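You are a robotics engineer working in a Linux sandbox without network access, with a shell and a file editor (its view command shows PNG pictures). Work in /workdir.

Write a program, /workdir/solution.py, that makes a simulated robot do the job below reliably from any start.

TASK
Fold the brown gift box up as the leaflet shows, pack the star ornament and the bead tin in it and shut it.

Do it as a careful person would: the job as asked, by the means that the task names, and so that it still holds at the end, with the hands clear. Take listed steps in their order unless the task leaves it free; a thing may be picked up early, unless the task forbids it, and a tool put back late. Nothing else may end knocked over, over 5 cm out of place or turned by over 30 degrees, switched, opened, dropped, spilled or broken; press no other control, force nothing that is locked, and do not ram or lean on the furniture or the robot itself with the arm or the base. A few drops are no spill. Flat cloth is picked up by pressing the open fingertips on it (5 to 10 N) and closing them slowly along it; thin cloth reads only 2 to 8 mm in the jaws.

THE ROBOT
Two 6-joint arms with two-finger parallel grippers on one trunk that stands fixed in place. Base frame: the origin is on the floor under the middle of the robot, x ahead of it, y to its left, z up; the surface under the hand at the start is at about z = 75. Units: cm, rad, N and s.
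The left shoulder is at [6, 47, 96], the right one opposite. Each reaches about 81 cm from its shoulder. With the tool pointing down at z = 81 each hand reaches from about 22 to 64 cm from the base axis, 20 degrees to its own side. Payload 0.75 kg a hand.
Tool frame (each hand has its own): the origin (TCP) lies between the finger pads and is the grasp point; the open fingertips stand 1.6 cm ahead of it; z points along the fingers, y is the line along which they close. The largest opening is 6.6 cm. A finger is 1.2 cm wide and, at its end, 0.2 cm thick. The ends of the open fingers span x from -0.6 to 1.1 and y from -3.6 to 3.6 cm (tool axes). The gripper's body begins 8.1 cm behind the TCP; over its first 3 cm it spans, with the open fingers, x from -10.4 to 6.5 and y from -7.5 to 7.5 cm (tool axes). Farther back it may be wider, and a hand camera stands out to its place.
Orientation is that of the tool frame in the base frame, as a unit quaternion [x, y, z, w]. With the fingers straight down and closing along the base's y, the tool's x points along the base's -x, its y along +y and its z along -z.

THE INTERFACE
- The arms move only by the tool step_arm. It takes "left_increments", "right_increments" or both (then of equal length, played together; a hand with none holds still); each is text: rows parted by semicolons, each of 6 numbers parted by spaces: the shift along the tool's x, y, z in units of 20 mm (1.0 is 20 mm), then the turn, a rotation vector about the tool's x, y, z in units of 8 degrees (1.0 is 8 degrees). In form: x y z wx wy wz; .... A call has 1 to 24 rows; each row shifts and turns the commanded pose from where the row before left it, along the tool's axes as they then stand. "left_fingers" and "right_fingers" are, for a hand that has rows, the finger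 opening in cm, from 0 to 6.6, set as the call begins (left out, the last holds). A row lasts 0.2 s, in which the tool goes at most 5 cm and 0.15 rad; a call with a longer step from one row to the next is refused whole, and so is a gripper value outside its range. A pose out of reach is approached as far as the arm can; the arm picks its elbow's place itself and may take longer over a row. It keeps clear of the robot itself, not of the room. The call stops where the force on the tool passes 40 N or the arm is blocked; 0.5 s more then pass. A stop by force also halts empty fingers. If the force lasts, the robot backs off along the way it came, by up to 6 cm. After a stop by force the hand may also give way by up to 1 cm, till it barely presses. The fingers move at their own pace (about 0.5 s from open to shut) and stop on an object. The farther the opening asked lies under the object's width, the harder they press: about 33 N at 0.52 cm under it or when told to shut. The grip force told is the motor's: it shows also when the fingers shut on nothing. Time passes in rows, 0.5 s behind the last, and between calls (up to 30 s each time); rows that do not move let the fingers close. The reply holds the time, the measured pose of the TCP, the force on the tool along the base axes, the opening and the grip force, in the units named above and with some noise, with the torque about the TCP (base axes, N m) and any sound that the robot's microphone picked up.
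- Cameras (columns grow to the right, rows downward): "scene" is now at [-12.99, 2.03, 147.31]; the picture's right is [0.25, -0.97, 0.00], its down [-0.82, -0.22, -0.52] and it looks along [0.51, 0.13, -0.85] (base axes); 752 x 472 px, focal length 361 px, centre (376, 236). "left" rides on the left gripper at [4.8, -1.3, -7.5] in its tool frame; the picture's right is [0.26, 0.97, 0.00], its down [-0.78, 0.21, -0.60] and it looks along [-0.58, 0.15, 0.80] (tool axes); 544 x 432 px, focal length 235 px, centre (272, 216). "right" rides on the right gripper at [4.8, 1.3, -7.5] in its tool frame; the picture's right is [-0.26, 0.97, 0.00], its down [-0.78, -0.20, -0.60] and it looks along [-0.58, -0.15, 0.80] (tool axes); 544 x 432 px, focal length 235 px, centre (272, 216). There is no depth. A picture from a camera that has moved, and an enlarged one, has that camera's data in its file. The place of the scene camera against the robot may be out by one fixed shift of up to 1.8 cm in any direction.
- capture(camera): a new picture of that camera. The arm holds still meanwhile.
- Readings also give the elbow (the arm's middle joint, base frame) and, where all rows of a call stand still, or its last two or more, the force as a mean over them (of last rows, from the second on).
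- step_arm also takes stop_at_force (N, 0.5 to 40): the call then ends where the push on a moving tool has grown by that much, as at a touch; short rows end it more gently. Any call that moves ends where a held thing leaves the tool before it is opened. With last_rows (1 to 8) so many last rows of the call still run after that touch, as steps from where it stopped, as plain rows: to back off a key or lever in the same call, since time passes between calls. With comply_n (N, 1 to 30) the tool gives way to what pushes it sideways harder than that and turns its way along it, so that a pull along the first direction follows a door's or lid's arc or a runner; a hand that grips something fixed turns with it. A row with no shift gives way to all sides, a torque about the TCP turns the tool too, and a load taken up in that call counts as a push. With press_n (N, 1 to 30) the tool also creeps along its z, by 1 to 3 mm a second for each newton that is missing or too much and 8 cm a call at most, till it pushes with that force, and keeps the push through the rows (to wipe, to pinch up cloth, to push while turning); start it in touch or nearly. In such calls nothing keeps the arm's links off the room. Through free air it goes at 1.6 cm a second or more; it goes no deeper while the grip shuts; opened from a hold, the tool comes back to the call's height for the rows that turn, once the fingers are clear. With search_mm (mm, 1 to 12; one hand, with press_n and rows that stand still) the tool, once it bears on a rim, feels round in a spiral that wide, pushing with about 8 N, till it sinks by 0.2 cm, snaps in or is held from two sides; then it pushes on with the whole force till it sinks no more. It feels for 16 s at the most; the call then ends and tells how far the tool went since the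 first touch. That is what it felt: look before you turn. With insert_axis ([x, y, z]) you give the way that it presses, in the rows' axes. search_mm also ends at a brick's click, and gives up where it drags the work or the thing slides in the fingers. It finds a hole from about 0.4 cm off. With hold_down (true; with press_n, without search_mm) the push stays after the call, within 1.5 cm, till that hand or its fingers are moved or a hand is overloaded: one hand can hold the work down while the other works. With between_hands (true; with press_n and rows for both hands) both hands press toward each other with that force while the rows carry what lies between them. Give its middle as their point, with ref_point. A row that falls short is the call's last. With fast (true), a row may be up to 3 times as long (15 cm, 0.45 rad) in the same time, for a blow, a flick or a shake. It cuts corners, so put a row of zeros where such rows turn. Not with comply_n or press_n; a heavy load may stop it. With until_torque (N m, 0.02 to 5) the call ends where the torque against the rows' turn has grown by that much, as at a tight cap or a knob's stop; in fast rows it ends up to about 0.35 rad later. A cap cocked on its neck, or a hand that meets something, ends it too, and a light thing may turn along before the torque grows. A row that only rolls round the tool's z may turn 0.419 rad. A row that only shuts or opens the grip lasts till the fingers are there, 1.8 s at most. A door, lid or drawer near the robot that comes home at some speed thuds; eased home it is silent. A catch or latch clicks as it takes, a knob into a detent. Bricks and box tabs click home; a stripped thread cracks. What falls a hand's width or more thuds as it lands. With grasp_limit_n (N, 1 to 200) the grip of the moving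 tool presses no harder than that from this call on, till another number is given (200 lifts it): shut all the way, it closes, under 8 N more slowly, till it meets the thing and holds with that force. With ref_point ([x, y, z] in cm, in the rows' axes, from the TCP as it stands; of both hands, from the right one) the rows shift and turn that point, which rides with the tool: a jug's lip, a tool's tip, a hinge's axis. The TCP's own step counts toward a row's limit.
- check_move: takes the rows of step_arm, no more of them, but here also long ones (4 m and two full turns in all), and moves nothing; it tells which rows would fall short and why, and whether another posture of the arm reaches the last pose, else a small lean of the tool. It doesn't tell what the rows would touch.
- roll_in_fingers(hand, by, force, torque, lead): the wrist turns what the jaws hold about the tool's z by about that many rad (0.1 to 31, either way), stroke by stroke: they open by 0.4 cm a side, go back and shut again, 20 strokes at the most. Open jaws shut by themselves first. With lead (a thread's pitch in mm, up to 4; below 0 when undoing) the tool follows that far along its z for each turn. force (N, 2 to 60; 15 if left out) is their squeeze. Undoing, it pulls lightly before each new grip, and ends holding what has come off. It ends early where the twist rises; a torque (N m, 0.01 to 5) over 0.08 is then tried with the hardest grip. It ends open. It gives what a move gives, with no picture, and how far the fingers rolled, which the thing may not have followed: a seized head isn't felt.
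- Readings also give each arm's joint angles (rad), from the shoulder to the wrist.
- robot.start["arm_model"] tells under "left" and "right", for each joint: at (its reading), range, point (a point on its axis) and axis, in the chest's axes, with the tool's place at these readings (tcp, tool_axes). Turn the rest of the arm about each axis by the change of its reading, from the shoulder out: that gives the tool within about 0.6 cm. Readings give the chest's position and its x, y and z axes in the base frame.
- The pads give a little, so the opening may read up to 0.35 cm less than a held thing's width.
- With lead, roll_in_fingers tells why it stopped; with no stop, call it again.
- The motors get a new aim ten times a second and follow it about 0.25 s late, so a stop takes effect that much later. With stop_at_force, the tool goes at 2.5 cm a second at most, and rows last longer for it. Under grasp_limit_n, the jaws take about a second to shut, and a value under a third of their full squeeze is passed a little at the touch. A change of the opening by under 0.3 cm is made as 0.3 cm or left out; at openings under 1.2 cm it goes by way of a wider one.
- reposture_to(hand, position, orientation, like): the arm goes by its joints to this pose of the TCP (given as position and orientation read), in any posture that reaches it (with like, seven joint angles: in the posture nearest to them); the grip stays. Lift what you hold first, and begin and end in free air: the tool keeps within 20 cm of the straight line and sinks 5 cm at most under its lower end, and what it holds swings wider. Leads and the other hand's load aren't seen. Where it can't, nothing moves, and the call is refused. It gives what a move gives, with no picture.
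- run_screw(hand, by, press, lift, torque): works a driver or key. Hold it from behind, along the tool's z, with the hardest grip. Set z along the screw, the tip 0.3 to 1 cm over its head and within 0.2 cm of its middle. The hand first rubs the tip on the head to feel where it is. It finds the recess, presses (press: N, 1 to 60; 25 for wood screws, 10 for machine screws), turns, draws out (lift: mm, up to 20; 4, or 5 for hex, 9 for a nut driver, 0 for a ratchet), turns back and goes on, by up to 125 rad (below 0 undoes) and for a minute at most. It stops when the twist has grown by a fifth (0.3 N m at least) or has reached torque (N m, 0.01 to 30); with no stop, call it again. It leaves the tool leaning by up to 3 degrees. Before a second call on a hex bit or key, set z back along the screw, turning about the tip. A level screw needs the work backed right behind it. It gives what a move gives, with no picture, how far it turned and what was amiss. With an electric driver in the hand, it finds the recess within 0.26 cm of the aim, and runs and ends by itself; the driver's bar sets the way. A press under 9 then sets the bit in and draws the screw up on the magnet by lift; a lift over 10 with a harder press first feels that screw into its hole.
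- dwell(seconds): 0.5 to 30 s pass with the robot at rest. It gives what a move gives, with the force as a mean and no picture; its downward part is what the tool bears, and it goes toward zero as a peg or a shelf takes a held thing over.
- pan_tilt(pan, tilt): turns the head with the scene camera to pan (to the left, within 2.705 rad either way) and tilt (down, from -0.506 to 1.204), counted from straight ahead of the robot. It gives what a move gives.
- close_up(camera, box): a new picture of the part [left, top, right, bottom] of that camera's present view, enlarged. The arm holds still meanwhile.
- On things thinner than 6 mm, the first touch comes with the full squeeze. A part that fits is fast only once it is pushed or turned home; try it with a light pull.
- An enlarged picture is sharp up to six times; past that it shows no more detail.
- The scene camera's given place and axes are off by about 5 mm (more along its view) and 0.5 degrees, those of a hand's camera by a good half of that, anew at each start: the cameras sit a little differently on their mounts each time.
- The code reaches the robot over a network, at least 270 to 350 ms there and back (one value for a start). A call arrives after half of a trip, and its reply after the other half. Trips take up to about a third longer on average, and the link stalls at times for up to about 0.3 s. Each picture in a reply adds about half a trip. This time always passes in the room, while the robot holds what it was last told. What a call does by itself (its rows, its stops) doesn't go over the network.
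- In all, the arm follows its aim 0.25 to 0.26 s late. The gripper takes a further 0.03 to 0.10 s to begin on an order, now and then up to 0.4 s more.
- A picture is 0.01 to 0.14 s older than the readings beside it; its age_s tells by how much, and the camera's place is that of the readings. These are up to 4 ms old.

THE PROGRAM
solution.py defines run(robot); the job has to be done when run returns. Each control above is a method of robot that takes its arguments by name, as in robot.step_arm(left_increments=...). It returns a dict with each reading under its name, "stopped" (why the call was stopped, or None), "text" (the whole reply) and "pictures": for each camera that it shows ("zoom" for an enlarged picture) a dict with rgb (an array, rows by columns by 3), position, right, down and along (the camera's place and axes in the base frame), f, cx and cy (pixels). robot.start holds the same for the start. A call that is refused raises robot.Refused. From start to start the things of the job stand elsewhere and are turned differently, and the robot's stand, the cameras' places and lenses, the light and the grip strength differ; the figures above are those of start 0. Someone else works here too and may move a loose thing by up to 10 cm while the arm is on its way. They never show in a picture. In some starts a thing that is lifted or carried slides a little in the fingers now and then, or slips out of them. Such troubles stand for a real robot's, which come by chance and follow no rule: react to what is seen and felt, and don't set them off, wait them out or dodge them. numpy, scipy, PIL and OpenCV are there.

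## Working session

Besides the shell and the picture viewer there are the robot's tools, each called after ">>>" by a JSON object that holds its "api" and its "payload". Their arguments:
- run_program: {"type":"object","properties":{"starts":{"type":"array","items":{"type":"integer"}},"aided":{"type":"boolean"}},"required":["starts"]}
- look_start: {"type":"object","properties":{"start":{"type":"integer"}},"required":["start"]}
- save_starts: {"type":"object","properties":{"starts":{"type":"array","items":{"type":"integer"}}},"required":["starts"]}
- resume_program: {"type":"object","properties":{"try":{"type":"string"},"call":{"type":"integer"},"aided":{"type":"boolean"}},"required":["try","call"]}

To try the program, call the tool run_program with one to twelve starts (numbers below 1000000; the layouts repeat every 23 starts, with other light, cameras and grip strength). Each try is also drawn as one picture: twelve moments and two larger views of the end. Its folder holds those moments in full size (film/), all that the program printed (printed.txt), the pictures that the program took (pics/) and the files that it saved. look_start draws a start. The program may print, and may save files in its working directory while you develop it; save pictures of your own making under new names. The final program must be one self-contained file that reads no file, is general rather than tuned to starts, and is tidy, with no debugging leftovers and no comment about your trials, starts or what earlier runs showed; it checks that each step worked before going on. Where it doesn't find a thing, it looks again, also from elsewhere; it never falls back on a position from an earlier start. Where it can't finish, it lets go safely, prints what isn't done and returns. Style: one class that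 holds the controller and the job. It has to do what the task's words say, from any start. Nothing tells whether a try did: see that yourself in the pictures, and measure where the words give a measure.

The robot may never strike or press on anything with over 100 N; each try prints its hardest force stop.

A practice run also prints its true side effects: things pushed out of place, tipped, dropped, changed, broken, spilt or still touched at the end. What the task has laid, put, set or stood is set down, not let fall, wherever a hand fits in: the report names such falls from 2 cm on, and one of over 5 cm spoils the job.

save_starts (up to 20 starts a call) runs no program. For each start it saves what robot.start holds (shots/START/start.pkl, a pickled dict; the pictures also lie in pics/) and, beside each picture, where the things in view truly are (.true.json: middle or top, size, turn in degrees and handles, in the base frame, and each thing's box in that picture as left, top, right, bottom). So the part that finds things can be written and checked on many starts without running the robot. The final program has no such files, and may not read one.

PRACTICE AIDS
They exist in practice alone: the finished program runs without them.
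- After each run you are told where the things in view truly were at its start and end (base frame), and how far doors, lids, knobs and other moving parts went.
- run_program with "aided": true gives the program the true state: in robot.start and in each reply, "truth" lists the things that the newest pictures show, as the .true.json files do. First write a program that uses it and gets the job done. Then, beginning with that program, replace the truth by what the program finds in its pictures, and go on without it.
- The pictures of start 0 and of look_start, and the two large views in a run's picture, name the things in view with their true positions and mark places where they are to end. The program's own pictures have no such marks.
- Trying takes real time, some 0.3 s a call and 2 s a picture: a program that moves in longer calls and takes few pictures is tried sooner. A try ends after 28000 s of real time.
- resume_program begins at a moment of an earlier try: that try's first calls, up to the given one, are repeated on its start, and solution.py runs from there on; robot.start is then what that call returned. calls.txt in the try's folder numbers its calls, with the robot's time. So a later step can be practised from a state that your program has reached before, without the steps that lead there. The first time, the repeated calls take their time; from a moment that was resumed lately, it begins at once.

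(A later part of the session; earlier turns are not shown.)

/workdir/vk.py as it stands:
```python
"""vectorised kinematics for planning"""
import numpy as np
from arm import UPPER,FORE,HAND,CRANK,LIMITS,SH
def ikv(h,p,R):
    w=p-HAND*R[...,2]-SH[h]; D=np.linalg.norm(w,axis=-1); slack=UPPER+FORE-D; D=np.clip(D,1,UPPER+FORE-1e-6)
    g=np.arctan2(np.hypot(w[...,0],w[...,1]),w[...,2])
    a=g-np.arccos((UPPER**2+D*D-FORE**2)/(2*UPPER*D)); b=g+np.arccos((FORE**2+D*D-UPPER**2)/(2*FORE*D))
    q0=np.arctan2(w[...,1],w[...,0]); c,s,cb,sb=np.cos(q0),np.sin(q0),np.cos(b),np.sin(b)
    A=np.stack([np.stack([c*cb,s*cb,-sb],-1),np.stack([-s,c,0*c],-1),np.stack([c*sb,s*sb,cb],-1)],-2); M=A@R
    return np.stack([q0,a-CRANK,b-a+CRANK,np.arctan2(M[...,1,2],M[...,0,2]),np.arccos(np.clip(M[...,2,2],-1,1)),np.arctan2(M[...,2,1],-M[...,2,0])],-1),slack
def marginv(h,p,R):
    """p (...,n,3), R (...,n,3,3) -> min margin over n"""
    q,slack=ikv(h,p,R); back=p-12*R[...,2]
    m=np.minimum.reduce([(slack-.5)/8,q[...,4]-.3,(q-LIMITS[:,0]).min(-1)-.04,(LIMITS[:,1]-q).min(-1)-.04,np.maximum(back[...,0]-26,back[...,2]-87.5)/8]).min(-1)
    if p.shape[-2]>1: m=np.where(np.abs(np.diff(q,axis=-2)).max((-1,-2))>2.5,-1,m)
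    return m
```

```bash
cd /workdir; cat job4.py; cat lib2.py
```

```text
from job3 import *
RECT={n:(p['poly'].min(0),p['poly'].max(0)) for n,p in BX.PANELS.items()}
def clearance(b,F,skip=()):
    m=99
    for n,(R,t) in F.items():
        if n in skip or (R[2,2]>.99 and t[2]<75.5 and t[2]>74.5): continue
        q=(b[:,:3]-t)@R; lo,hi=RECT[n]; d=np.c_[q[:,:2]-np.clip(q[:,:2],lo,hi),q[:,2]-.15]
        m=min(m,(np.linalg.norm(d,axis=1)-b[:,3]-.15).min())
    return m
class N(M):
    def holder(s,h,avoid,spots,F=8):
        best=None; Fr=BX.frames(s.B,s.ang)
        for i,(x,y) in enumerate(spots):
            p=s.W([x,y,.3]); d=unit((arm.SH[h]-p)*[1,1,0])
            for lean,turn,yaw in itertools.product((0,15,25,35),(-50,-25,0,25,50),range(0,360,45)):
                if lean==0 and turn: continue
                e=rot(UP,turn)@d; R=rot(np.cross(UP,e),lean)@frame(-UP,rot(UP,yaw)@e); w=(p-R@TIP,R)
                m=s.margin(h,[w,(w[0]+4*UP,R)])
                if m<0: continue
                b=balls(h,w); low=(b[:11,2]-b[:11,3]).min()-75; c=clearance(b,Fr)
                cost=(y<-8)*5+i*.3+lean/40+30*max(0,.15-m)+.2*abs(s.ik(h,*w)[0][5])+max(0,3-gap(b,avoid))+max(0,4-low)+2*max(0,1.2-c)
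                if best is None or cost<best[0]: best=cost,w,(x,y,lean,turn,yaw,m,gap(b,avoid),low,c)
        print('holder',h,np.array(best[2])); p,R=best[1]
        s.travel(h,(p+7*UP,R),f=0,z=88); s.locate(h)
        s.go(h,(p+.6*UP,R),(p,R),(p,R,(0,0,-F)),step=1.5)
    def frontup(s,pose,h='left',r=3.2,tot=106,up=48):
        c0=[s.ang[k] for k in ('front','top','inner')]; best=None; B0=s.B
        A=[(0,t,a-t) for a,t in zip(np.linspace(45,tot,5),(8,14,18,19,19))]; B=[(a,15,tot-15-a) for a in np.linspace(0,up,5)[1:]]; C=A+B
        for g,phi,x in itertools.product((1,-1),range(-30,31,5),(-1,0,1)):
            f=lambda c,r=r,F=(0,0,0),g=g,phi=phi,x=x:s.at(s.wall(c,r,x,.15),rot([1,0,0],max(sum(c),45)-90)@rot([0,1,0],phi)@frame(-UP,[0,g,0]),TIP,F)
            s.B=B0; P=[f(c0,8),f(c0),f(A[0]),f(A[1]),f(A[2])]; s.B=BX.pose2(*pose); Q=[f(c) for c in C[2:]]
            m=s.margin(h,P+Q); cost=abs(phi)/20+abs(x)/5+30*max(0,.12-m)+.3*abs(s.ik(h,*P[0][:2])[0][5])
            if best is None or cost<best[0]: best=cost,m,f,(g,phi,x),Q
        _,m,f,info,Q=best; print('frontup',m,info); s.B=B0
        s.travel(h,f(c0,8),f=2.2,z=86); s.locate(h)
        s.settle(h,f(c0,5.8)); s.go(h,f(c0),step=1.5); s.grip(h,0,3,grasp_limit_n=200); s.rec('held',h)
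        s.go(h,*[f(c) for c in A[:3]],step=1); s.carry(h,*pose,lift=.1); s.rec('carried',h)
        s.go(h,*[f(c,F=(0,0,-3)) for c in A[3:]],step=1)
        s.holder(other(h),np.vstack([balls(h,w) for w in Q+[s.at([0,7.8,2],DOWN,TIP)]]),[(0,0),(0,-2),(0,-4),(0,-11)],12); s.rec('curled',h)
        s.go(h,*[f(c,F=np.array([0,-np.sin(np.radians(c[0])),np.cos(np.radians(c[0]))])*5) for c in B],step=1); s.r.dwell(seconds=2.5); s.rec('top',h)
        e=(24,10,46); s.go(h,f(e),step=1); s.go(h,f(e),f(e),f(e,8),f=2.5,free=True); s.rec('rest',h)
    def roll(s,stage,h='left',r=3.7):
        c0=[s.ang[k] for k in ('front','top','inner')]; best=None; a0,t0,i0=c0
        steps=[((50,t0,i0),45,5.6,0,0),((66,t0+2,58),42,5.6,1,0),((80,t0+3,64),34,5.6,1,1),((85,t0+5,78),24,5.6,0,2),((86,t0+7,95),15,5.4,0,4),((86,t0+8,112),9,None,0,4),((87,t0+10,128),4,None,0,3),((88,t0+14,140),0,None,0,2),((89,55,118),0,None,0,2),((90,90,90),0,None,0,0)]
        for g,phi,x in itertools.product((1,-1),range(-30,31,10),(-3,0,3)):
            tool=lambda lean,g=g,phi=phi:rot([1,0,0],-lean)@rot([0,1,0],phi)@frame(-UP,[0,g,0])
            def f(c,lean,w,Fy=0,Fz=0,off=(0,0,0),g=g,tool=tool,x=x):
                P=s.wall(c,r,x)+off
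                if w is None:
                    l=np.radians(lean); a=np.radians(c[0]); u=np.array([np.cos(l),-np.sin(l)]); n=np.array([np.sin(a),-np.cos(a)]); top=[8.15,.15]+5.11*np.array([np.cos(a),np.sin(a)])+.15*n
                    w=min(6.2,(top-P[1:])@n/(n@u)) if lean<90-c[0] else (top-P[1:])@u
                return s.at(P,tool(lean),TIP-[0,g*w/2,0],(0,-Fy,-Fz)),w
            def e(a,F=0,d=0,tool=tool,x=x):
                u=np.array([0,np.cos(np.radians(a)),np.sin(np.radians(a))]); n=np.array([0,u[2],-u[1]])
                return s.at([x,8.15,.15]+(4.4+d)*u+.25*n,tool(45),TIP,-F*n)
            P=[e(12,0,3),e(12),e(50),e(86)]+[f(*k)[0] for k in steps]; m=s.margin(h,P); cost=abs(phi)/20+abs(x)/5+30*max(0,.12-m)+.3*abs(s.ik(h,*P[0][:2])[0][5])
            if best is None or cost<best[0]: best=cost,m,f,e,(g,phi,x)
        _,m,f,e,info=best; print('roll',m,info)
        if stage==1:
            b=max(a0-8,9); p,R,_=e(b,0,4.5)
            s.travel(h,(p+3*UP,R),f=0,z=86); s.locate(h); s.settle(h,e(b,0,3.5),e(b,0,1.5)); s.go(h,e(b))
            s.go(h,*[e(a,F) for a,F in zip(np.linspace(a0,86,8),(1,4,5,5,5,5,5,5))],step=1); s.r.dwell(seconds=3); s.rec('up',h)
            s.go(h,e(70,3),e(55),e(40),e(40,0,3.5),free=True); s.rec('rest',h); return
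        s.settle(h,f(*steps[0],off=(0,1.5,0))[0],f=5.6)
        for k in steps:
            w,o=f(*k); s.go(h,w,f=o,step=1,turn=4,grasp_limit_n=200); s.rec('%s %.1f'%(np.round(k[0]),o),h)
        s.grip(h,0,3); s.rec('shut',h)
        s.go(h,f(*steps[-1][:3])[0],f=2.5,wait=2); s.lift(h,9); s.rec('rest',h)
    def ear2(s,name,h,f,top,hold=4,sa=86):
        s.travel(h,f(s.ang[name],-3),f=2.5,z=86); s.locate(h); e0=s.ang[name]
        s.settle(h,f(e0,-.7)); s.go(h,f(e0),step=1.5); s.grip(h,0,3,grasp_limit_n=200)
        s.go(h,*[f(e,sa=sa) for e in np.linspace(e0,top,12)]); s.r.dwell(seconds=hold)
        s.go(h,*[f(e,sa=sa) for e in np.linspace(top,88,6)]); s.go(h,f(86,sa=84),f(86,sa=84),f(86,-3,sa=84),f=2.5,free=True); s.rec('rest',h)
    def overside(s,name,top=147,press=16,r=4.2,hold=4):
        gx=1 if name[-1]=='L' else -1; best=None; a0=s.ang[name]
        for h,g,pos,phi in itertools.product(HANDS,(1,-1),(-5,0,5),range(-35,36,7)):
            z=(-gx*np.cos(np.radians(phi)),np.sin(np.radians(phi)))
            f=lambda a,r=r,F=0,g=g,pos=pos,z=z:s.on(name,{name:a},(gx*(7.65+r),pos),z,g,(0,0,-F),{name:min(a,133)})
            m=s.margin(h,[f(a0,7)]+[f(a) for a in np.linspace(a0,top,9)]); cost=abs(phi)/20+abs(pos)/12+30*max(0,.12-m)+.3*abs(s.ik(h,*f(90)[:2])[0][5])
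            if best is None or cost<best[0]: best=cost,m,h,f,(g,pos,phi)
        _,m,h,f,info=best; print(name,h,m,info)
        s.clear(h); s.travel(h,f(a0,8),f=2.5,z=88); s.locate(h); a0=s.ang[name]
        s.settle(h,f(a0,5.8)); s.go(h,f(a0),step=1.5); s.grip(h,0,3,grasp_limit_n=200)
        s.go(h,*[f(a) for a in np.linspace(a0,130,7)],f(138,F=8),f(top,F=press),wait=2); s.rec('top',h)
        s.go(h,f(138,F=8),*[f(a) for a in np.linspace(130,95,5)]); s.r.dwell(seconds=hold)
        s.go(h,f(87)); s.go(h,f(86),f(86),f(86,8),f=2.5,free=True); s.rec('rest',h)
    def upright(s,h='right',F=10):
        def spots(ang,k):
            Fr=BX.frames((np.eye(3),np.zeros(3)),ang)
            return [Fr['bear'+n][0]@[g*(11.55+k[i]),-13.52+1.92*k[i],.15]+Fr['bear'+n][1] for i,(n,g) in enumerate((('L',1),('R',-1)))]
        def fit():
            k=np.zeros(2)
            for it in range(6): k=np.clip(k+(3.4-np.abs(np.array(spots(s.ang,k))[:,0]))/2,0,1)
            return k
        def pose(side,g,lean,dz=0,F=0):
            a,b=spots({**s.ang,**({} if side is None else dict(sideL=side,sideR=side))},fit()); u=unit(a-b)
            return s.at((a+b)/2+dz*UP,rot(u,lean)@frame(-UP,g*u),TIP,(0,0,-F)),np.linalg.norm(a-b)-.2
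        best=None; left=balls('left',s.at([0,7.8,1.6],DOWN,TIP))
        for g,lean in itertools.product((1,-1),(0,5,10,15,20)):
            w=pose(90,g,lean)[0]; m=s.margin(h,[w,pose(None,g,lean,4)[0]]); c=gap(balls(h,w),left); cost=lean/20+30*max(0,.12-m)+max(0,3-c)
            if best is None or cost<best[0]: best=cost,g,lean,m,c
        _,g,lean,m,c=best; print('upright',best,fit())
        s.travel(h,pose(None,g,lean,4)[0],f=6.6,z=86); s.locate(h,'up0'); s.settle(h,pose(None,g,lean,.8)[0]); s.rec('over',h)
        s.go(h,pose(None,g,lean)[0],pose(None,g,lean,F=4)[0],step=.4); s.rec('on',h)
        for side in (84,88,91):
            w,o=pose(side,g,lean,F=5); s.go(h,w,f=o,wait=1,grasp_limit_n=200); s.rec('side %d %.1f'%(side,o),h)
        s.go(h,pose(91,g,lean,F=F)[0]); s.rec('pressed',h)
import numpy as np, cv2, pickle
from scipy.spatial.transform import Rotation as Rot
from scipy.optimize import least_squares
import arm, box as BX
from tools.tips import corners
from lib import unit, rot, frame, rv
np.set_printoptions(precision=2,suppress=True,linewidth=200)
HANDS=('left','right')
KP=np.array([95,230,180,55,80,20.])*100
UP=np.array([0,0,1.])
def exp(w): return Rot.from_rotvec(w).as_matrix()
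class Short(Exception): pass
class Dev:
    def __init__(s,robot):
        s.r=robot; s.last=robot.start
        s.cmd={h:s.read(h) for h in HANDS}; s.q={h:s.joints(h) for h in HANDS}
        s.dir={h:np.zeros(6) for h in HANDS}; s.bias={h:np.zeros(6) for h in HANDS}
        s.load={h:np.zeros(3) for h in HANDS}
        s.x=np.zeros(44); s.P=np.diag(np.r_[np.tile(np.r_[.012,.01,.01,.04,.03,.03,.35,.35,.3,.008,.008,.008],2),np.full(20,1e-4)]**2); s.mount={}; s.ang={}; s.truth={}; s.log=[]
    def read(s,h): return np.array(s.last[h+'_position'],float), Rot.from_quat(s.last[h+'_orientation']).as_matrix()
    def joints(s,h): return arm.ik(h,*s.read(h))[0]
    def force(s,h): return np.array(s.last[h+'_ft_force'])
    def opening(s,h): return s.last[h+'_opening']
    def cal(s,h): i=12*HANDS.index(h); return s.x[i:i+6],s.x[i+6:i+9],s.x[i+9:i+12]
    def fk(s,h,q): dq,t,_=s.cal(h); p,R=arm.fk(h,q+dq); return p+t,R
    def ik(s,h,p,R): dq,t,_=s.cal(h); q,slack=arm.ik(h,p-t,R); return q-dq,slack-0*UP[0]
    def true(s,h): return s.fk(h,s.joints(h))
    def goal(s,h): return s.fk(h,s.q[h])
    def band(s,h,q):
        p,R=arm.fk(h,q); return np.array([4,.25*np.hypot(*(p-arm.SH[h])[:2]),7.5,3,2,6])*1e-3
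    def plan(s,h,way,step,turn):
        """way: list of (p,R[,F]) true poses -> list of (q,F)"""
        out=[]; p0,R0=s.goal(h); F0=s.load[h]; q0=s.q[h]
        for w in way:
            p,R=np.asarray(w[0],float),w[1]; F=np.asarray(w[2],float) if len(w)>2 else np.zeros(3)
            a=rv(R0.T@R); n=max(1,int(np.ceil(max(np.linalg.norm(p-p0)/step,np.degrees(np.linalg.norm(a))/turn,np.linalg.norm(F-F0)/6)-.05)))
            for k in range(1,n+1):
                f=k/n; q,slack=s.ik(h,p0+(p-p0)*f,R0@exp(a*f))
                if slack<.3 or q[2]<.2 or q[4]<.25 or (q<arm.LIMITS[:,0]+.03).any() or (q>arm.LIMITS[:,1]-.03).any() or np.abs(q-q0).max()>1: raise Short(f'{h} {q} slack {slack} p {p}')
                out.append((q,F0+(F-F0)*f)); q0=q
            p0,R0,F0=p,R,F
        return out
    def commands(s,h,plan):
        out=[]
        for q,F in plan:
            d=q-s.q[h]; tau=arm.jac(h,q)[:3].T@F/KP; b=s.band(h,q)
            s.dir[h]=np.clip(s.dir[h]+d/.002,-1,1); s.q[h]=q; s.load[h]=F
            w=np.clip(np.abs(tau)/b,0,1)
            pose=arm.fk(h,q-s.bias[h]+tau+b*(s.dir[h]*(1-w*(np.abs(d)<.002))))
            out.append(pose)
        return out
    def send(s,paths,fingers,**kw):
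        n=max(len(v) for v in paths.values()); fine={h:[] for h in paths}; prev=dict(s.cmd)
        for i in range(n):
            nxt={h:v[min(i,len(v)-1)] for h,v in paths.items()}; w={h:rv(prev[h][1].T@nxt[h][1]) for h in paths}
            m=max(int(max(np.linalg.norm(nxt[h][0]-prev[h][0])/4.9,np.linalg.norm(w[h])/.147))+1 for h in paths)
            for h in paths: fine[h]+=[(prev[h][0]+(nxt[h][0]-prev[h][0])*k/m,prev[h][1]@exp(w[h]*k/m)) for k in range(1,m+1)]
            prev=nxt
        paths=fine; n=max(len(v) for v in paths.values())
        for i in range(0,n,24):
            a=dict(kw)
            for h,v in paths.items():
                rows=[]
                for q,Q in (v+[v[-1]]*n)[i:min(n,i+24)]:
                    p,R=s.cmd[h]; rows.append(' '.join('%.5f'%x for x in np.r_[R.T@(q-p)/2,np.degrees(rv(R.T@Q))/8])); s.cmd[h]=q,Q
                a[h+'_increments']=';'.join(rows)
                if fingers.get(h) is not None: a[h+'_fingers']=fingers[h]
            s.last=s.r.step_arm(**a)
            for h,v in paths.items(): s.log.append((h,[arm.ik(h,*w)[0] for w in (v+[v[-1]]*n)[i:min(n,i+24)]],s.joints(h),s.load[h].copy(),s.q[h].copy(),s.bias[h].copy()))
            pickle.dump(s.log,open('moves.pkl','wb'))
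            extra=[l for l in s.last['text'].split('\n') if not l.startswith(('time_s','left_','right_','chest','head pan','left joints','right joints','stops so far'))]
            if extra: print('TEXT',extra)
            if s.last['stopped'] or 'out of reach' in s.last['text']:
                for h in paths: s.cmd[h]=s.read(h); s.q[h]=s.joints(h); s.dir[h]*=0; s.load[h]=np.zeros(3)
                return False
        return True
    def move(s,ways,fingers={},step=3.,turn=6.5,free=False,wait=0,**kw):
        q0={h:s.q[h] for h in ways}
        plans={h:s.plan(h,w,step,turn) for h,w in ways.items()}
        ok=s.send({h:s.commands(h,p+[p[-1]]*wait) for h,p in plans.items()},fingers,**kw)
        if ok and free:
            for h in ways: s.bias[h]=np.clip(s.bias[h]+.4*np.clip(s.joints(h)-s.q[h],-.02,.02)*(np.abs(s.q[h]-q0[h])>.01),-.04,.04)
        return ok
    def go(s,h,*way,f=None,**kw): return s.move({h:way},{h:f},**kw)
    def grip(s,h,f,rows=3,**kw): return s.send({h:[s.cmd[h]]*rows},{h:f},**kw)
    def miss(s,h,tip=(0,0,1.6)):
        p,R=s.read(h); q,Q=arm.fk(h,s.q[h]); return p+R@tip-q-Q@tip
    def settle(s,h,*way,tol=.15,**kw):
        s.go(h,*way,free=True,**kw)
        for k in range(3):
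            if np.linalg.norm(s.miss(h))<tol: break
            e=s.joints(h)-s.q[h]; s.dir[h]=np.where(np.abs(e)>.002,-np.sign(e),s.dir[h]); keep=s.bias[h]; s.bias[h]=keep+.8*e; s.go(h,way[-1]); s.bias[h]=keep+.3*e
    # ---- vision
    def pic(s,cam,name=None,box=None):
        r=s.r.capture(camera=cam) if box is None else s.r.close_up(camera=cam,box=[int(b) for b in box])
        p=r['pictures'][cam if box is None else 'zoom']; s.last=dict(s.last,**{k:v for k,v in r.items() if k!='pictures'})
        if 'truth' in r: s.truth={t['name'].replace('brown gift box','').strip() or 'box':t for t in r['truth']}
        if name: cv2.imwrite(name+'.png',p['rgb'][...,::-1])
        return p
    def calib(s,h,c):
        g=1 if h=='right' else -1
        right=np.array([-.2565*g,.9665,0]); along=unit([-.5765,-.153*g,.8027]); right=unit(right-along*(right@along))
        cam=dict(position=np.array([4.82,1.29*g,-7.45]),right=right,along=along,down=np.cross(along,right),f=c['f'],cx=c['cx'],cy=c['cy'])
        u=corners(c,h)
        if h=='left': u[:,0]=543-u[:,0]
        P=np.array([(.9,-3.33*g,1.6),(-.15,-3.33*g,1.6),(.92,3.33*g,1.6),(-.15,3.33*g,1.6)])
        r=least_squares(lambda t:(BX.proj(dict(cam,position=t),P)-u).ravel(),cam['position'],loss='soft_l1')
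        cam['position']=r.x; s.mount[h]=cam
    def handpic(s,h,name=None):
        c=s.pic(h,name); c=dict(c,hand=h,q=s.joints(h))
        dark=(cv2.GaussianBlur(c['rgb'],(0,0),1).max(2)<55).astype(np.uint8)
        c['mask']=cv2.dilate(cv2.morphologyEx(dark,cv2.MORPH_OPEN,np.ones((13,13))),np.ones((9,9))).astype('f')
        return BX.prep(c)
    def place(s,c):
        h=c['hand']; p,R=s.fk(h,c['q']); m=s.mount[h]; Q=R@exp(s.cal(h)[2])
        return dict(c,position=p+R@m['position'],right=Q@m['right'],down=Q@m['down'],along=Q@m['along'],tool=R)
    N={'right side':'sideR','left side':'sideL','right front ear':'fearR','left front ear':'fearL','right back ear':'bearR','left back ear':'bearL','front wall':'front','wall top':'top','inner wall':'inner','back wall':'back','lid':'lid','lid flap':'flap','right lid wing':'wingR','left lid wing':'wingL'}
    def absorb(s):
        a={s.N[k]:t['now'] for k,t in s.truth.items() if k in s.N}; s.ang.update(a); return a
    def setbox(s):
        t=s.truth['box']; s.B=BX.pose2(*t['centre'][:2],t['yaw']-180)
    def angles(s,tag='',cam='scene',name=None):
        s.pic(cam,name); a=s.absorb(); b=s.truth.get('box',{})
        print(tag,'box',b.get('centre'),b.get('yaw'),b.get('tilt'),{k:v for k,v in a.items() if abs(v)>1})
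    def locate(s,h,name=None,reaches=(25,14,8,5,3)):
        """aided: box and angles from truth, arm calibration from picture"""
        c=s.handpic(h); s.absorb()
        if 'box' in s.truth: s.setbox()
        F=BX.frames(s.B,s.ang); i0=12*HANDS.index(h); idx=np.arange(i0,i0+12)
        x0=s.x[idx].copy(); P0=s.P[np.ix_(idx,idx)]+np.diag(np.r_[np.full(6,.001),np.full(3,.06),np.full(3,.001)]**2); I0=np.linalg.inv(P0)
        for reach in reaches:
            M=BX.match(F,s.place(c),reach)
            W=np.vstack([L@F[n][0].T+F[n][1] for n,L,*_ in M]); N=np.vstack([m[2] for m in M]); U=np.vstack([m[3] for m in M])
            for it in range(2):
                k=s.place(c); r=((BX.proj(k,W)-U)*N).sum(1); d=W-k['position']; z=d@k['along']
                g=(N[:,:1]*k['right']+N[:,1:]*k['down']); G=k['f']/z[:,None]*(g-k['along']*((g*d).sum(1)/z)[:,None])
                dq,t,_=s.cal(h); _,_,Pj,Aj=arm.fk(h,c['q']+dq,True)
                J=-np.c_[np.stack([(G*np.cross(a,W-p-t)).sum(1) for p,a in zip(Pj,Aj)],1),G,np.stack([(G*np.cross(a,d)).sum(1) for a in k['tool'].T],1)]
                w=1/(1+(r/max(.6,reach/4))**2)/9
                H=J.T@(J*w[:,None])+I0; s.x[idx]-=np.linalg.solve(H,J.T@(w*r)+I0@(s.x[idx]-x0))
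        s.P[np.ix_(idx,idx)]=np.linalg.inv(H)
        if name: cv2.imwrite(name+'.png',BX.draw(F,s.place(c))[...,::-1])
        return len(r),int((np.abs(r)<1).sum())
    def rec(s,tag,h):
        c=s.handpic(h); a=s.absorb(); b=s.truth.get('box',{})
        if b: s.setbox()
        print(tag,'box',b.get('centre'),b.get('yaw'),b.get('tilt'),' '.join('%s=%.0f'%(k,a[k]) for k in BX.PANELS if abs(a.get(k,0))>1),'op',s.opening(h),s.last[h+'_grasp_force'],'miss',s.B[0].T@s.miss(h))
        s.n=getattr(s,'n',0)+1; k=s.place(c)
        cv2.imwrite('r%02d.png'%s.n,c['rgb'][...,::-1])
        pickle.dump(dict(cam={a:k[a] for a in ('position','right','down','along','f','cx','cy','hand','q')},op=s.opening(h),ang=dict(s.ang),B=s.B,truth=s.truth,tag=tag,x=s.x.copy(),mount=s.mount[h]),open('r%02d.pkl'%s.n,'wb'))
    def W(s,p): return s.B[0]@np.asarray(p,float)+s.B[1]
    def V(s,v): return s.B[0]@np.asarray(v,float)
    def at(s,pB,RB,tip,F=(0,0,0)):
        R=s.B[0]@RB; return s.W(pB)-R@np.asarray(tip,float),R,s.V(F)
    def tipB(s,h,tip):
        p,R=s.true(h); return s.B[0].T@(p+R@np.asarray(tip)-s.B[1])
```

```bash
cd /workdir; cat prim.py dev.py job.py job2.py job3.py
```

```text
from lib2 import *
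DOWN=frame([0,0,-1],[0,1,0])
PARK={'left':[24,36,106],'right':[24,-36,106]}
# crease: centre point, outward dir, panel length, range along the crease
CREASE={'sideL':((7.65,0),(1,0),5.12,6),'sideR':((-7.65,0),(-1,0),5.12,6),'wingL':((7.18,-22.3),(1,0),4.44,2.5),'wingR':((-7.18,-22.3),(-1,0),4.44,2.5),
        'flap':((0,-28.5),(0,-1),4.17,4),'inner':((0,13.5),(0,1),5.32,1.2)}
class Site:
    def __init__(s,d,name,h,pos,phi,g):
        o,u,s.L,_=CREASE[name]; s.d,s.name,s.h,s.phi,s.g,s.pos=d,name,h,phi,g,pos
        s.span={'side':15.7,'wing':14,'flap':13.6,'inne':14.7}[name[:4]]; s.u=np.array([*u,0.]); s.c=np.cross(s.u,UP); s.o=np.array([*o,0.])+pos*s.c
        s.x=.9 if s.R(0)[2,0]<-.02 else -.15 if s.R(0)[2,0]>.02 else .38
    def R(s,r): return rot(s.c,r)@rot(s.u,s.phi)@frame([0,0,-1],s.g*s.u)
    def tip(s,y): return [s.x,s.g*y,1.6]
    def at(s,a,z,r,y,F=0): return s.d.at(s.o+a*s.u+z*UP,s.R(r),s.tip(y),(0,0,-F))
    def where(s,y): p=s.d.tipB(s.h,s.tip(y))-s.o; return np.array([p@s.u,p[2]])
    def bent(s,t,r=1.): a=np.radians(t); return s.at(r*np.cos(np.pi-a),.15+r*np.sin(a),t-90,0) if False else s.at(r*np.cos(a),.15+r*np.sin(a),t-90,0)
class Job(Dev):
    def margin(s,h,poses):
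        m=9; q0=None
        for w in poses:
            q,slack=s.ik(h,w[0],w[1]); wrist=w[0]-12*w[1][:,2]
            if q0 is not None and np.abs(q-q0).max()>3.3: m=min(m,-1)
            q0=q
            m=min(m,(slack-.5)/8,q[4]-.3,(q-arm.LIMITS[:,0]).min()-.04,(arm.LIMITS[:,1]-q).min()-.04,max(wrist[0]-26,wrist[2]-87.5)/8)
        return m
    def site(s,name,rho,hands=HANDS):
        best=None
        for h in hands:
            for g in (1,-1):
                for pos in np.linspace(-1,1,5)*CREASE[name][3]:
                    for phi in range(-25,26,5):
                        S=Site(s,name,h,pos,phi,g); m=s.margin(h,[S.at(-.5,.3,-3,-3.3),S.at(-.5,.8,rho,-3.3),S.at(0,9,0,0)])
                        cost=abs(phi)/20+abs(pos)/12+30*max(0,.1-m)+.3*abs(s.ik(h,*S.at(0,1,0,0)[:2])[0][5])
                        if best is None or cost<best[0]: best=cost,m,S
        S=best[2]; print(name,'site',S.h,S.pos,S.phi,S.g,'margin %.2f'%best[1]); return S
    def travel(s,h,w,z=92,f=None):
        """joint-space transfer above height z"""
        p,R=s.goal(h); way=[]
        if p[2]<z-1:
            for k in (1,.6,.3):
                up=p+UP*(z-p[2])*k
                if s.margin(h,[(up,R)])>0: way.append((up,R)); p=up; break
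        qa=s.ik(h,p,R)[0]; top=w[0]+UP*max(0,z-w[0][2])
        if s.margin(h,[(top,w[1])])<0: top=w[0]+UP*max(0,z-w[0][2])*.4
        qb=s.ik(h,top,w[1])[0]; n=int(np.ceil(np.linalg.norm(qb-qa)/.115))+1
        way+=[s.fk(h,qa+(qb-qa)*k/n) for k in range(1,n+1)]+[w]
        s.go(h,*way,f=f,free=True,step=4.4,turn=7.6)
    def park(s,h): s.travel(h,(np.array(PARK[h],float),DOWN))
    def pinch(s,S,rho,press=22,N=15,tilt=-2.4):
        h=S.h; L=S.L; t=np.radians(s.ang.get(S.name,0)); L=S.L*np.cos(t); w=min(6.6,L+1.2); a=-.55
        s.travel(h,S.at(a,3,tilt,-w/2),f=6.6); s.locate(h)
        s.settle(h,S.at(a,1.1,tilt,-w/2),f=w)
        s.go(h,S.at(a,.3,tilt,-w/2),S.at(a,.3,tilt,-w/2,press),step=.5)
        w2=L+.35; m=(w-w2)/2
        s.go(h,*[S.at(a+m,.3,tilt,-w2/2,press)]*6,*[S.at(a+m,.3+max(r,0)*.004,r,-w2/2,press) for r in np.linspace(tilt,rho,8)[1:]],f=0,grasp_limit_n=N)
        s.rec('rolled',h)
        s.go(h,*[S.at(a+m,.8,rho,-w2/2)]*2,S.at(a,4,0,-3.3),f=6.6,free=True); s.rec('rest',h)
    def gather(s,S):
        h=S.h; s.locate(h); t=np.radians(s.ang[S.name]); ex=S.L*np.cos(t); ez=S.L*np.sin(t); w=ex+1.2
        s.settle(h,S.at(ex+.7,ez+.8,-2,w/2),f=w)
        s.go(h,S.at(ex+.7,.1,-2,w/2,3),S.at(ex+.7,.1,-2,w/2,3),step=.7)
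        s.go(h,S.at(ex/2,.2,0,0,3),f=ex)
        s.grip(h,0,3,grasp_limit_n=200); top=S.L-ez+.1
        s.go(h,*[S.at(a*S.L/5.12,z*top,0,0) for z,a in ((.2,3),(.4,2.8),(.6,2.3),(.75,1.5),(.85,.5),(.9,0))],step=.5); s.rec('gathered',h)
        return S.where(0)[1]
    def crush(s,S,r,t1=135,t2=178):
        h=S.h
        s.go(h,*[S.bent(x,r) for x in np.linspace(90,t1,7)]); s.rec('bent',h)
        w=2.2; k=.0058*S.span/15.7
        def P(t,rho):
            a=np.radians(t); F=k*(.47*t+3)/r*100
            return S.at(r*np.cos(a)+.15*np.sin(a),.15+r*np.sin(a)-.15*np.cos(a),rho,w/2,F)
        s.go(h,P(t1+8,t1-90),f=w,step=9,turn=9); s.rec('opened',h)
        s.go(h,*[P(t,rho) for t,rho in zip(np.linspace(t1+8,155,4),np.linspace(t1-90,15,4))]); s.rec('over',h)
        s.go(h,*[P(t,rho) for t,rho in zip(np.linspace(155,t2,4),np.linspace(15,0,4))]); s.rec('flat',h)
        s.go(h,*[S.at(r*np.cos(a)+.3,.5+r*np.sin(a),0,w/2) for a in np.radians([160,140,120])],S.at(1.5,6.5,0,w/2),free=True); s.rec('rest',h)
from prim import *
import os
class Count:
    def __init__(s,r,n=0): s._r=r; s.n=n; s.start=r.start; s.Refused=r.Refused
    def __getattr__(s,k):
        f=getattr(s._r,k)
        def g(**a): s.n+=1; return f(**a)
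        return g
def begin(cls,robot,ck=None):
    d=cls(Count(robot))
    if ck:
        st=pickle.load(open(ck,'rb')); d.r.n=st.pop('calls'); d.__dict__.update(st)
    else:
        for k in HANDS: d.calib(k,robot.start['pictures'][k])
        d.angles(); d.setbox()
    return d
def ckpt(d,name):
    st={k:v for k,v in d.__dict__.items() if k not in ('r','log')}; st['last']={k:v for k,v in d.last.items() if k!='pictures'}; st['calls']=d.r.n
    pickle.dump(st,open(f'ck_{name}.pkl','wb')); print('CKPT',name,'call',d.r.n,'t',d.last['time_s'])
from dev import *
class J(Job):
    def carry(s,h,x,y,yaw,lift=.3):
        p,R=s.goal(h); A,a=s.B; N,n=BX.pose2(x,y,yaw); Q=N@A.T
        s.go(h,(p+UP*lift,R),(Q@(p-a)+n+UP*lift,Q@R),(Q@(p-a)+n,Q@R),step=1.5,turn=4); s.B=N,n
    def pinch(s,S,rho,press=20,tilt=-2.2,a=-.5):
        h=S.h; t=np.radians(s.ang.get(S.name,0)); L=S.L*np.cos(t); w=min(6.6,L+.5-a); a=L+.5-w
        s.travel(h,S.at(a,3+S.L*np.sin(t),tilt,-w/2),f=6.6); s.locate(h)
        s.settle(h,S.at(a,1.1+S.L*np.sin(t),tilt,-w/2),f=w)
        s.go(h,S.at(a,.3,tilt,-w/2),S.at(a,.3,tilt,-w/2,press),step=.5)
        w2=w-.55; P=lambda r,F=press:S.at(a,.3+max(r,0)*.004,r,-w2/2,F)
        s.go(h,*[P(r) for r in np.r_[np.linspace(tilt,2,9),np.linspace(3,22,9),np.linspace(22,rho,6)[1:]]],f=0,grasp_limit_n=8 if t<.04 else 11); s.rec('rolled',h)
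        w=min(6.6,max(s.opening(h)+.7,w)); s.go(h,S.at(a,.6,rho,-w/2),S.at(a,1.5,rho-8,-w/2),S.at(a,4,0,-w/2),f=w,free=True); s.rec('rest',h)
    def fold(s,name,hands,top,n,pose):
        for k in range(5):
            S=s.site(name,45,hands); h=S.h
            s.pinch(S,40)
            if s.ang[name]>13: break
        r=s.gather(S)-.15; print('r',r)
        if pose: s.carry(h,*pose)
        for k in range(n): s.go(h,*[S.bent(x,r) for x in np.r_[np.linspace(90,top,6),np.linspace(top,90,6)]])
        s.rec('bent',h)
        if pose: s.carry(h,*pose)
        s.go(h,S.at(.5,r,0,0),S.at(.6,8,0,0),f=3,free=True); s.rec('rest',h)
    def ear(s,name,h,e1,r=3.5,press=12,tilt=6):
        gx=1 if name[-1]=='L' else -1; gy=1 if name[0]=='f' else -1
        side=np.radians(s.ang['side'+name[-1]]); H=np.array([gx*(7.65+4*np.cos(side)),gy*7.82,0]); U=np.array([0,gy,0.]); V=np.array([-gx,0,0.])
        E=lambda e:H+r*(U*np.cos(np.radians(e))+V*np.sin(np.radians(e)))
        A=E(s.ang[name]-16); T=E(e1); c=unit(T-A); P=A+6.6*c; w=max(1.2,np.linalg.norm(P-T)+.5)
        best=None
        for g in (1,-1):
            R=rot(np.cross(UP,c),tilt)@frame([0,0,-1],g*c)
            pose=lambda z,o,F=0,R=R,g=g:s.at(P+UP*z,R,[.38,g*o/2,1.6],(0,0,-F))
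            m=s.margin(h,[pose(.3,6.6),pose(7,6.6),pose(.3,w)]); q=s.ik(h,*pose(.3,6.6)[:2])[0]
            if best is None or min(m,.2)-.05*abs(q[5])>best[0]: best=min(m,.2)-.05*abs(q[5]),pose,m
        pose=best[1]; print(name,'A',A,'P',P,'w',w,'margin',best[2])
        s.travel(h,pose(7,6.6),f=6.6,z=86); s.locate(h)
        s.settle(h,pose(1.2,6.6)); s.go(h,pose(.3,6.6),pose(.3,6.6,press),step=.6); s.rec('down',h)
        s.go(h,pose(.3,6.6,press),pose(.3,w,press),f=w,step=1,wait=1); s.rec('shut',h)
        s.go(h,pose(.3,6.6,press),f=6.6,step=1.5)
        s.go(h,pose(.6,6.6),pose(7,6.6),free=True); s.rec('rest',h)
from job import *
import itertools
BODY=np.array([(0,y,-9.6,2) for y in (-6,-3,0,3,6)]+[(4.8,0,-7.7,2),(-4,0,-10.5,2.6),(-8,0,-10.5,2.6),(0,0,-13,3),(0,0,-16.5,3.3),(0,0,-20,3.5),(.3,0,-6,2.2),(.3,0,-3,1.4),(.3,0,0,.8)],float)
TIP=np.array([.38,0,1.6])
def balls(h,w):
    p,R=w[:2]; out=np.c_[BODY[:,:3]@R.T+p,BODY[:,3]]; e=arm.fk(h,arm.ik(h,p,R)[0],True)[2][2]
    return np.vstack([out,[(*(out[10,:3]+(e-out[10,:3])*f),3.8) for f in (.2,.4,.6,.8,1)]])
def gap(A,B): return (np.linalg.norm(A[:,None,:3]-B[None,:,:3],axis=2)-A[:,None,3]-B[None,:,3]).min()
def other(h): return 'left' if h=='right' else 'right'
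from vk import ikv
def marginv(h,p,R):
    q,slack=ikv(h,p,R); c=p[...,None,:]+BODY[:,:3]@np.swapaxes(R,-1,-2)
    stand=(np.hypot(np.maximum(c[...,0]-19,0),np.maximum(c[...,2]-84.5,0))-BODY[:,3]).min(-1); low=(c[...,:11,2]-BODY[:11,3]).min(-1)-75.5
    m=np.minimum.reduce([(slack-.5)/8,q[...,4]-.3,(q-arm.LIMITS[:,0]).min(-1)-.04,(arm.LIMITS[:,1]-q).min(-1)-.04,stand/8,low/8]).min(-1)
    return np.where(np.abs(np.diff(q,axis=-2)).max((-1,-2))>3.3,-1,m) if p.shape[-2]>1 else m
class K(J):
    def margin(s,h,P): return float(marginv(h,np.array([w[0] for w in P])-s.cal(h)[1],np.array([w[1] for w in P])))
    def on(s,name,ang,P,z,g,F=(0,0,0),tool=None):
        a={**s.ang,**ang}; R,t=BX.frames(s.B,a)[name]
        Q=(R if tool is None else BX.frames(s.B,{**a,**tool})[name][0])@frame([*z,0],[0,0,g])
        return R@[*P,.15]+t-Q@TIP,Q,np.array(F,float)
    def overside(s,name,pose=None,top=141,press=16,r=3.2,hold=4):
        gx=1 if name[-1]=='L' else -1; best=None; a0=s.ang[name]
        for h,g,pos,phi in itertools.product(HANDS,(1,-1),(-5,0,5),range(-35,36,7)):
            z=(-gx*np.cos(np.radians(phi)),np.sin(np.radians(phi)))
            f=lambda a,r=r,F=0,g=g,pos=pos,z=z:s.on(name,{name:a},(gx*(7.65+r),pos),z,g,(0,0,-F),{name:min(a,133)})
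            m=s.margin(h,[f(a0,7)]+[f(a) for a in np.linspace(a0,top,9)]); cost=abs(phi)/20+abs(pos)/12+30*max(0,.12-m)+.3*abs(s.ik(h,*f(90)[:2])[0][5])
            if best is None or cost<best[0]: best=cost,m,h,f,(g,pos,phi)
        _,m,h,f,info=best; print(name,h,m,info)
        s.clear(h); s.travel(h,f(a0,8),f=3,z=88); s.locate(h); a0=s.ang[name]
        s.settle(h,f(a0,5.8)); s.go(h,f(a0),step=1.5); s.grip(h,0,3,grasp_limit_n=200)
        s.go(h,*[f(a) for a in np.linspace(a0,130,7)],f(top,F=press)); s.r.dwell(seconds=hold); s.rec('top',h)
        s.go(h,*[f(a) for a in np.linspace(130,82,7)])
        if pose: s.carry(h,*pose)
        s.go(h,f(82),f(82),f(82,8),f=2.5,free=True); s.rec('rest',h)
    def holder(s,h,avoid,spots,F=8):
        best=None
        for x,y in spots:
            p=s.W([x,y,.3]); d=unit((arm.SH[h]-p)*[1,1,0])
            for lean,turn,yaw in itertools.product((0,15,30,40),(-40,0,40),range(0,360,90)):
                if lean==0 and turn: continue
                e=rot(UP,turn)@d; R=rot(np.cross(UP,e),lean)@frame(-UP,rot(UP,yaw)@e); w=(p-R@TIP,R)
                m=s.margin(h,[w,(w[0]+4*UP,R)])
                if m<0: continue
                b=balls(h,w); low=(b[:11,2]-b[:11,3]).min()-75
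                cost=lean/40+30*max(0,.15-m)+.2*abs(s.ik(h,*w)[0][5])+max(0,4-gap(b,avoid))+max(0,4-low)
                if best is None or cost<best[0]: best=cost,w,(x,y,lean,turn,yaw,m,gap(b,avoid),low)
        print('holder',h,np.array(best[2])); p,R=best[1]
        s.travel(h,(p+4*UP,R),f=0,z=88); s.locate(h)
        s.go(h,(p+.6*UP,R),(p,R),(p,R,(0,0,-F)),step=1.2)
    def earplan(s,name,top,r=3.2,depth=2.2,hands=HANDS):
        gx=1 if name[-1]=='L' else -1; gy=1 if name[0]=='f' else -1; best=None; side='side'+name[-1]
        for h,g,psi in itertools.product(hands,(1,-1),(0,8,16)):
            z=(-gx*np.cos(np.radians(psi)),gy*np.sin(np.radians(psi)))
            f=lambda e,d=depth,g=g,z=z,sa=None:s.on(name,{name:e,side:sa or s.ang[side]},(gx*(12.55-d),gy*(7.82+r)),z,g)
            P=[f(s.ang[name],-2)]+[f(e) for e in np.linspace(s.ang[name],top,6)]+[f(85,-2)]; m=s.margin(h,P)
            q6=np.array([s.ik(h,*w[:2])[0][5] for w in P])
            if np.abs(np.diff(q6)).max()>2.5: m=-1
            cost=psi/30+30*max(0,.15-m)+.1*np.abs(q6).max()
            if best is None or cost<best[0]: best=cost,m,h,f,np.vstack([balls(h,w) for w in P]),(g,psi)
        print(name,best[1:3],best[5]); return best[2:5]
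    def ear2(s,name,h,f,top,hold=4):
        s.travel(h,f(s.ang[name],-3),f=2.5,z=86); s.locate(h); e0=s.ang[name]
        s.settle(h,f(e0,-.7)); s.go(h,f(e0),step=1.5); s.grip(h,0,3,grasp_limit_n=200); s.rec('held',h)
        s.go(h,*[f(e) for e in np.linspace(e0,top,12)]); s.r.dwell(seconds=hold); s.rec('top',h)
        s.go(h,*[f(e) for e in np.linspace(top,86,6)]); s.go(h,f(86),f(86),f(86,-3),f=2.5,free=True); s.rec('rest',h)
    def lift(s,h,dz=5,f=None): p,R=s.goal(h); s.go(h,(p,R),(p+dz*UP,R),f=f,free=True)
    def side(s,name,hands,pose):
        for k in range(5):
            S=s.site(name,45,hands); h=S.h; s.clear(h)
            s.pinch(S,40)
            if s.ang[name]>13: break
        r=s.gather(S)-.15; print('r',r)
        if pose: s.carry(h,*pose)
        s.go(h,S.at(.9,r,0,0),S.at(.9,r,0,0),S.at(.9,r,0,0),S.at(1.2,8,0,0),f=5,free=True); s.rec('rest',h)
    def clear(s,h):
        o=other(h)
        if np.linalg.norm(s.goal(o)[0]-PARK[o])>5: s.park(o)
    def side(s,name,pose,after,top=141,press=16):
        def over(S,r,t,F=0): a=np.radians(t); return S.at(r*np.cos(a),.15+r*np.sin(a),min(t,133)-90,0,F)
        for k in range(5):
            best=None; B=s.B
            for h,g,pos,phi in itertools.product(HANDS,(1,-1),(-6,-3,0,3,6),range(-25,26,5)):
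                S=Site(s,name,h,pos,phi,g); s.B=B; m=s.margin(h,[S.at(-.5,.3,-3,-2.8),S.at(-.5,.3,20,-2.8),S.at(-.5,.8,40,-2.8),S.at(0,7,0,0)])
                if m<0: continue
                s.B=BX.pose2(*pose); m=min(m,s.margin(h,[over(S,3.4,t) for t in np.linspace(82,top,7)])); s.B=BX.pose2(*after); m=min(m,s.margin(h,[over(S,3.4,82),over(S,8,82)]))
                cost=abs(phi)/20+abs(pos)/12+30*max(0,.12-m)+.3*abs(s.ik(h,*S.at(0,1,0,0)[:2])[0][5])
                if best is None or cost<best[0]: best=cost,m,S
            s.B=B; S=best[2]; h=S.h; print(name,'site',S.h,S.pos,S.phi,S.g,'margin %.2f'%best[1]); s.clear(h)
            s.pinch(S,40)
            if s.ang[name]>13: break
        r=s.gather(S)-.15; print('r',r); s.carry(h,*pose)
        s.go(h,*[over(S,r,t) for t in np.linspace(90,130,6)],over(S,r,top,press)); s.r.dwell(seconds=4); s.rec('top',h)
        s.go(h,*[over(S,r,t) for t in np.linspace(130,82,7)]); s.carry(h,*after)
        s.go(h,over(S,r,82),over(S,r,82),over(S,8,82),f=2.5,free=True); s.rec('rest',h)
    def pinch(s,S,rho,press=20,tilt=-2.2,a=-.5):
        h=S.h; t=np.radians(s.ang.get(S.name,0)); L=S.L*np.cos(t); w=min(6.6,L+.5-a); a=L+.5-w
        s.travel(h,S.at(a,3+S.L*np.sin(t),tilt,-w/2),f=6.6,z=84); s.locate(h)
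        s.settle(h,S.at(a,1.1+S.L*np.sin(t),tilt,-w/2),f=w)
        if t>.1: press=15
        s.go(h,S.at(a,.3,tilt,-w/2),S.at(a,.3,tilt,-w/2,press),step=.5)
        w2=w-.55; P=lambda r,F=press:S.at(a,.3+max(r,0)*.004,r,-w2/2,F)
        s.go(h,*[P(r) for r in np.r_[np.linspace(tilt,2,9),np.linspace(3,22,9),np.linspace(22,rho,6)[1:]]],f=0,grasp_limit_n=8 if t<.04 else 11); s.r.dwell(seconds=1.5); s.rec('rolled',h)
        w=min(6.6,max(s.opening(h)+.7,w)); s.go(h,S.at(a,.6,rho,-w/2),S.at(a,1.5,rho-8,-w/2),S.at(a,4,0,-w/2),f=w,free=True); s.rec('rest',h)
    def gather(s,S):
        h=S.h; s.locate(h); t=np.radians(s.ang[S.name]); ex=S.L*np.cos(t); ez=S.L*np.sin(t); w=ex+1.1
        s.settle(h,S.at(-.4,ez+.8,0,-w/2),f=w)
        s.go(h,S.at(-.4,.3,0,-w/2),S.at(-.4,.3,0,-w/2,6),step=.7)
        s.go(h,S.at(-.2,.3,0,-ex/2,6),f=0,grasp_limit_n=10,wait=3)
        P=[S.at(S.L*np.cos(a)-ez/np.tan(a)/2,.25+(S.L*np.sin(a)-ez)*.9,0,0) for a in np.linspace(t,np.pi/2,9)]
        s.go(h,*P,f=0,grasp_limit_n=20,step=.5,wait=2); s.grip(h,0,2,grasp_limit_n=200); s.rec('gathered',h)
        return S.where(0)[1]
    def side(s,name,pose,after,top=141,press=16):
        def over(S,r,t,F=0): a=np.radians(t); return S.at(r*np.cos(a),.15+r*np.sin(a),min(t,133)-90,0,F)
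        for k in range(7):
            best=None; B=s.B
            for h,g,pos,phi in itertools.product(HANDS,(1,-1),(-6,-3,0,3,6),range(-25,26,5)):
                S=Site(s,name,h,pos,phi,g); s.B=B; m=s.margin(h,[S.at(-.5,.3,-3,-2.8),S.at(-.5,.3,20,-2.8),S.at(-.5,.8,40,-2.8),S.at(0,7,0,0)])
                if m<0: continue
                s.B=BX.pose2(*pose); m=min(m,s.margin(h,[over(S,3.,t) for t in np.linspace(82,top,7)])); s.B=BX.pose2(*after); m=min(m,s.margin(h,[over(S,3.4,82),over(S,8,82)]))
                cost=abs(phi)/20+abs(pos)/12+30*max(0,.12-m)+.3*abs(s.ik(h,*S.at(0,1,0,0)[:2])[0][5])+(0 if k==0 or (h,g)==was else 1)
                if best is None or cost<best[0]: best=cost,m,S
            s.B=B; S=best[2]; h=S.h; print(name,'site',S.h,S.pos,S.phi,S.g,'margin %.2f'%best[1]); s.clear(h)
            if s.ang[name]<22: was=S.h,S.g; s.pinch(S,40); continue
            s.travel(h,S.at(2,6,0,0),f=6.6,z=80); r=s.gather(S)-.15; print('r',r)
            if s.opening(h)>.1: break
            s.lift(h,f=6.6)
        s.carry(h,*pose)
        s.go(h,*[over(S,r,t) for t in np.linspace(90,130,6)],over(S,r,top,press)); s.r.dwell(seconds=4); s.rec('top',h)
        s.go(h,*[over(S,r,t) for t in np.linspace(130,82,7)]); s.carry(h,*after)
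        s.go(h,over(S,r,82),over(S,r,82),over(S,8,82),f=2.5,free=True); s.rec('rest',h)
from job2 import *
class M(K):
    def absorb(s):
        a=super().absorb(); return a
    def tot(s,name): return s.ang['top']+s.ang['inner']+s.ang['front'] if name=='inner' else s.ang[name]
    def raise_(s,name,goal,hands=HANDS,rho=40):
        for k in range(5):
            if s.tot(name)>goal: return True
            S=s.site(name,rho,hands); s.clear(S.h); keep=s.ang[name]; s.ang[name]=s.tot(name); s.pinch(S,rho)
    def wall(s,c,r,x=0,z=0.):
        R,t=BX.frames((np.eye(3),np.zeros(3)),dict(front=c[0],top=c[1],inner=c[2]))['inner']; return R@[x,13.94+r,z]+t
    def frontup(s,h='left',r=3.2):
        c0=[s.ang[k] for k in ('front','top','inner')]; best=None
        for g,phi,x in itertools.product((1,-1),range(-30,31,10),(-1,0,1)):
            f=lambda c,r=r,F=(0,0,0),g=g,phi=phi,x=x:s.at(s.wall(c,r,x,.15),rot([1,0,0],max(sum(c),45)-90)@rot([0,1,0],phi)@frame(-UP,[0,g,0]),TIP,F)
            C=[(a,b,b) for a,b in ((0,22.5),(20,15),(40,10),(60,5),(75,2),(90,0))]
            m=s.margin(h,[f(c0,8),f(c0)]+[f(c) for c in C]); cost=abs(phi)/20+abs(x)/5+30*max(0,.12-m)+.3*abs(s.ik(h,*f(c0)[:2])[0][5])
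            if best is None or cost<best[0]: best=cost,m,f,(g,phi,x)
        _,m,f,info=best; print('frontup',m,info)
        s.holder(other(h),np.vstack([balls(h,f(c)) for c in C]),[(0,-11),(0,-16),(0,-22)],12)
        s.travel(h,f(c0,8),f=2.2,z=86); s.locate(h)
        s.settle(h,f(c0,5.8)); s.go(h,f(c0),step=1.5); s.grip(h,0,3,grasp_limit_n=200); s.rec('held',h)
        s.go(h,*[f(c,F=np.array([0,-np.sin(np.radians(c[0])),np.cos(np.radians(c[0]))])*c[0]/20) for c in C],step=1); s.r.dwell(seconds=3); s.rec('top',h)
        s.go(h,f((70,5,5)),f((52,8,8)),step=1); s.go(h,f((52,8,8)),f((52,8,8)),f((52,8,8),8),f=2.5,free=True); s.rec('rest',h)
    def roll(s,h='left',r=3.9):
        c0=[s.ang[k] for k in ('front','top','inner')]; best=None
        steps=[(c0,42,6.2,0,0),((70,12,12),35,6.2,2,0),((88,25,25),30,6.2,3,0),((90,36,36),27,6.2,3.5,1),((90,46,46),25,None,4,3),((90,55,55),20,None,4,3),((90,63,63),14,None,4,3),((90,71,71),8,None,4,3),((90,79,79),3,None,4,2),((90,90,90),0,None,4,0)]
        for g,phi,x in itertools.product((1,-1),range(-30,31,10),(-3,0,3)):
            def f(c,lean,w,Fy=0,Fz=0,off=(0,0,0),g=g,phi=phi,x=x):
                P=s.wall(c,r,x)+off
                if w is None: w=(8.3-P[1])/np.cos(np.radians(lean))
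                return s.at(P,rot([1,0,0],-lean)@rot([0,1,0],phi)@frame(-UP,[0,g,0]),TIP-[0,g*w/2,0],(0,-Fy,-Fz)),w
            P=[f(*k)[0] for k in steps]; m=s.margin(h,P); cost=abs(phi)/20+abs(x)/5+30*max(0,.12-m)+.3*abs(s.ik(h,*P[0][:2])[0][5])
            if best is None or cost<best[0]: best=cost,m,f,(g,phi,x)
        _,m,f,info=best; print('roll',m,info)
        s.travel(h,f(c0,42,6.2,off=(0,4,3))[0],f=6.2,z=88); s.locate(h)
        s.settle(h,f(c0,42,6.2,off=(0,1.5,-.5))[0])
        for k in steps[1:]:
            w,o=f(*k); s.go(h,w,f=o,step=1,turn=4,grasp_limit_n=200); s.rec('%s %.1f'%(k[0],o),h)
        s.grip(h,0,3); s.rec('shut',h)
        s.go(h,f(*steps[-1][:3])[0],f=2.5,wait=2); s.lift(h,6); s.rec('rest',h)
```

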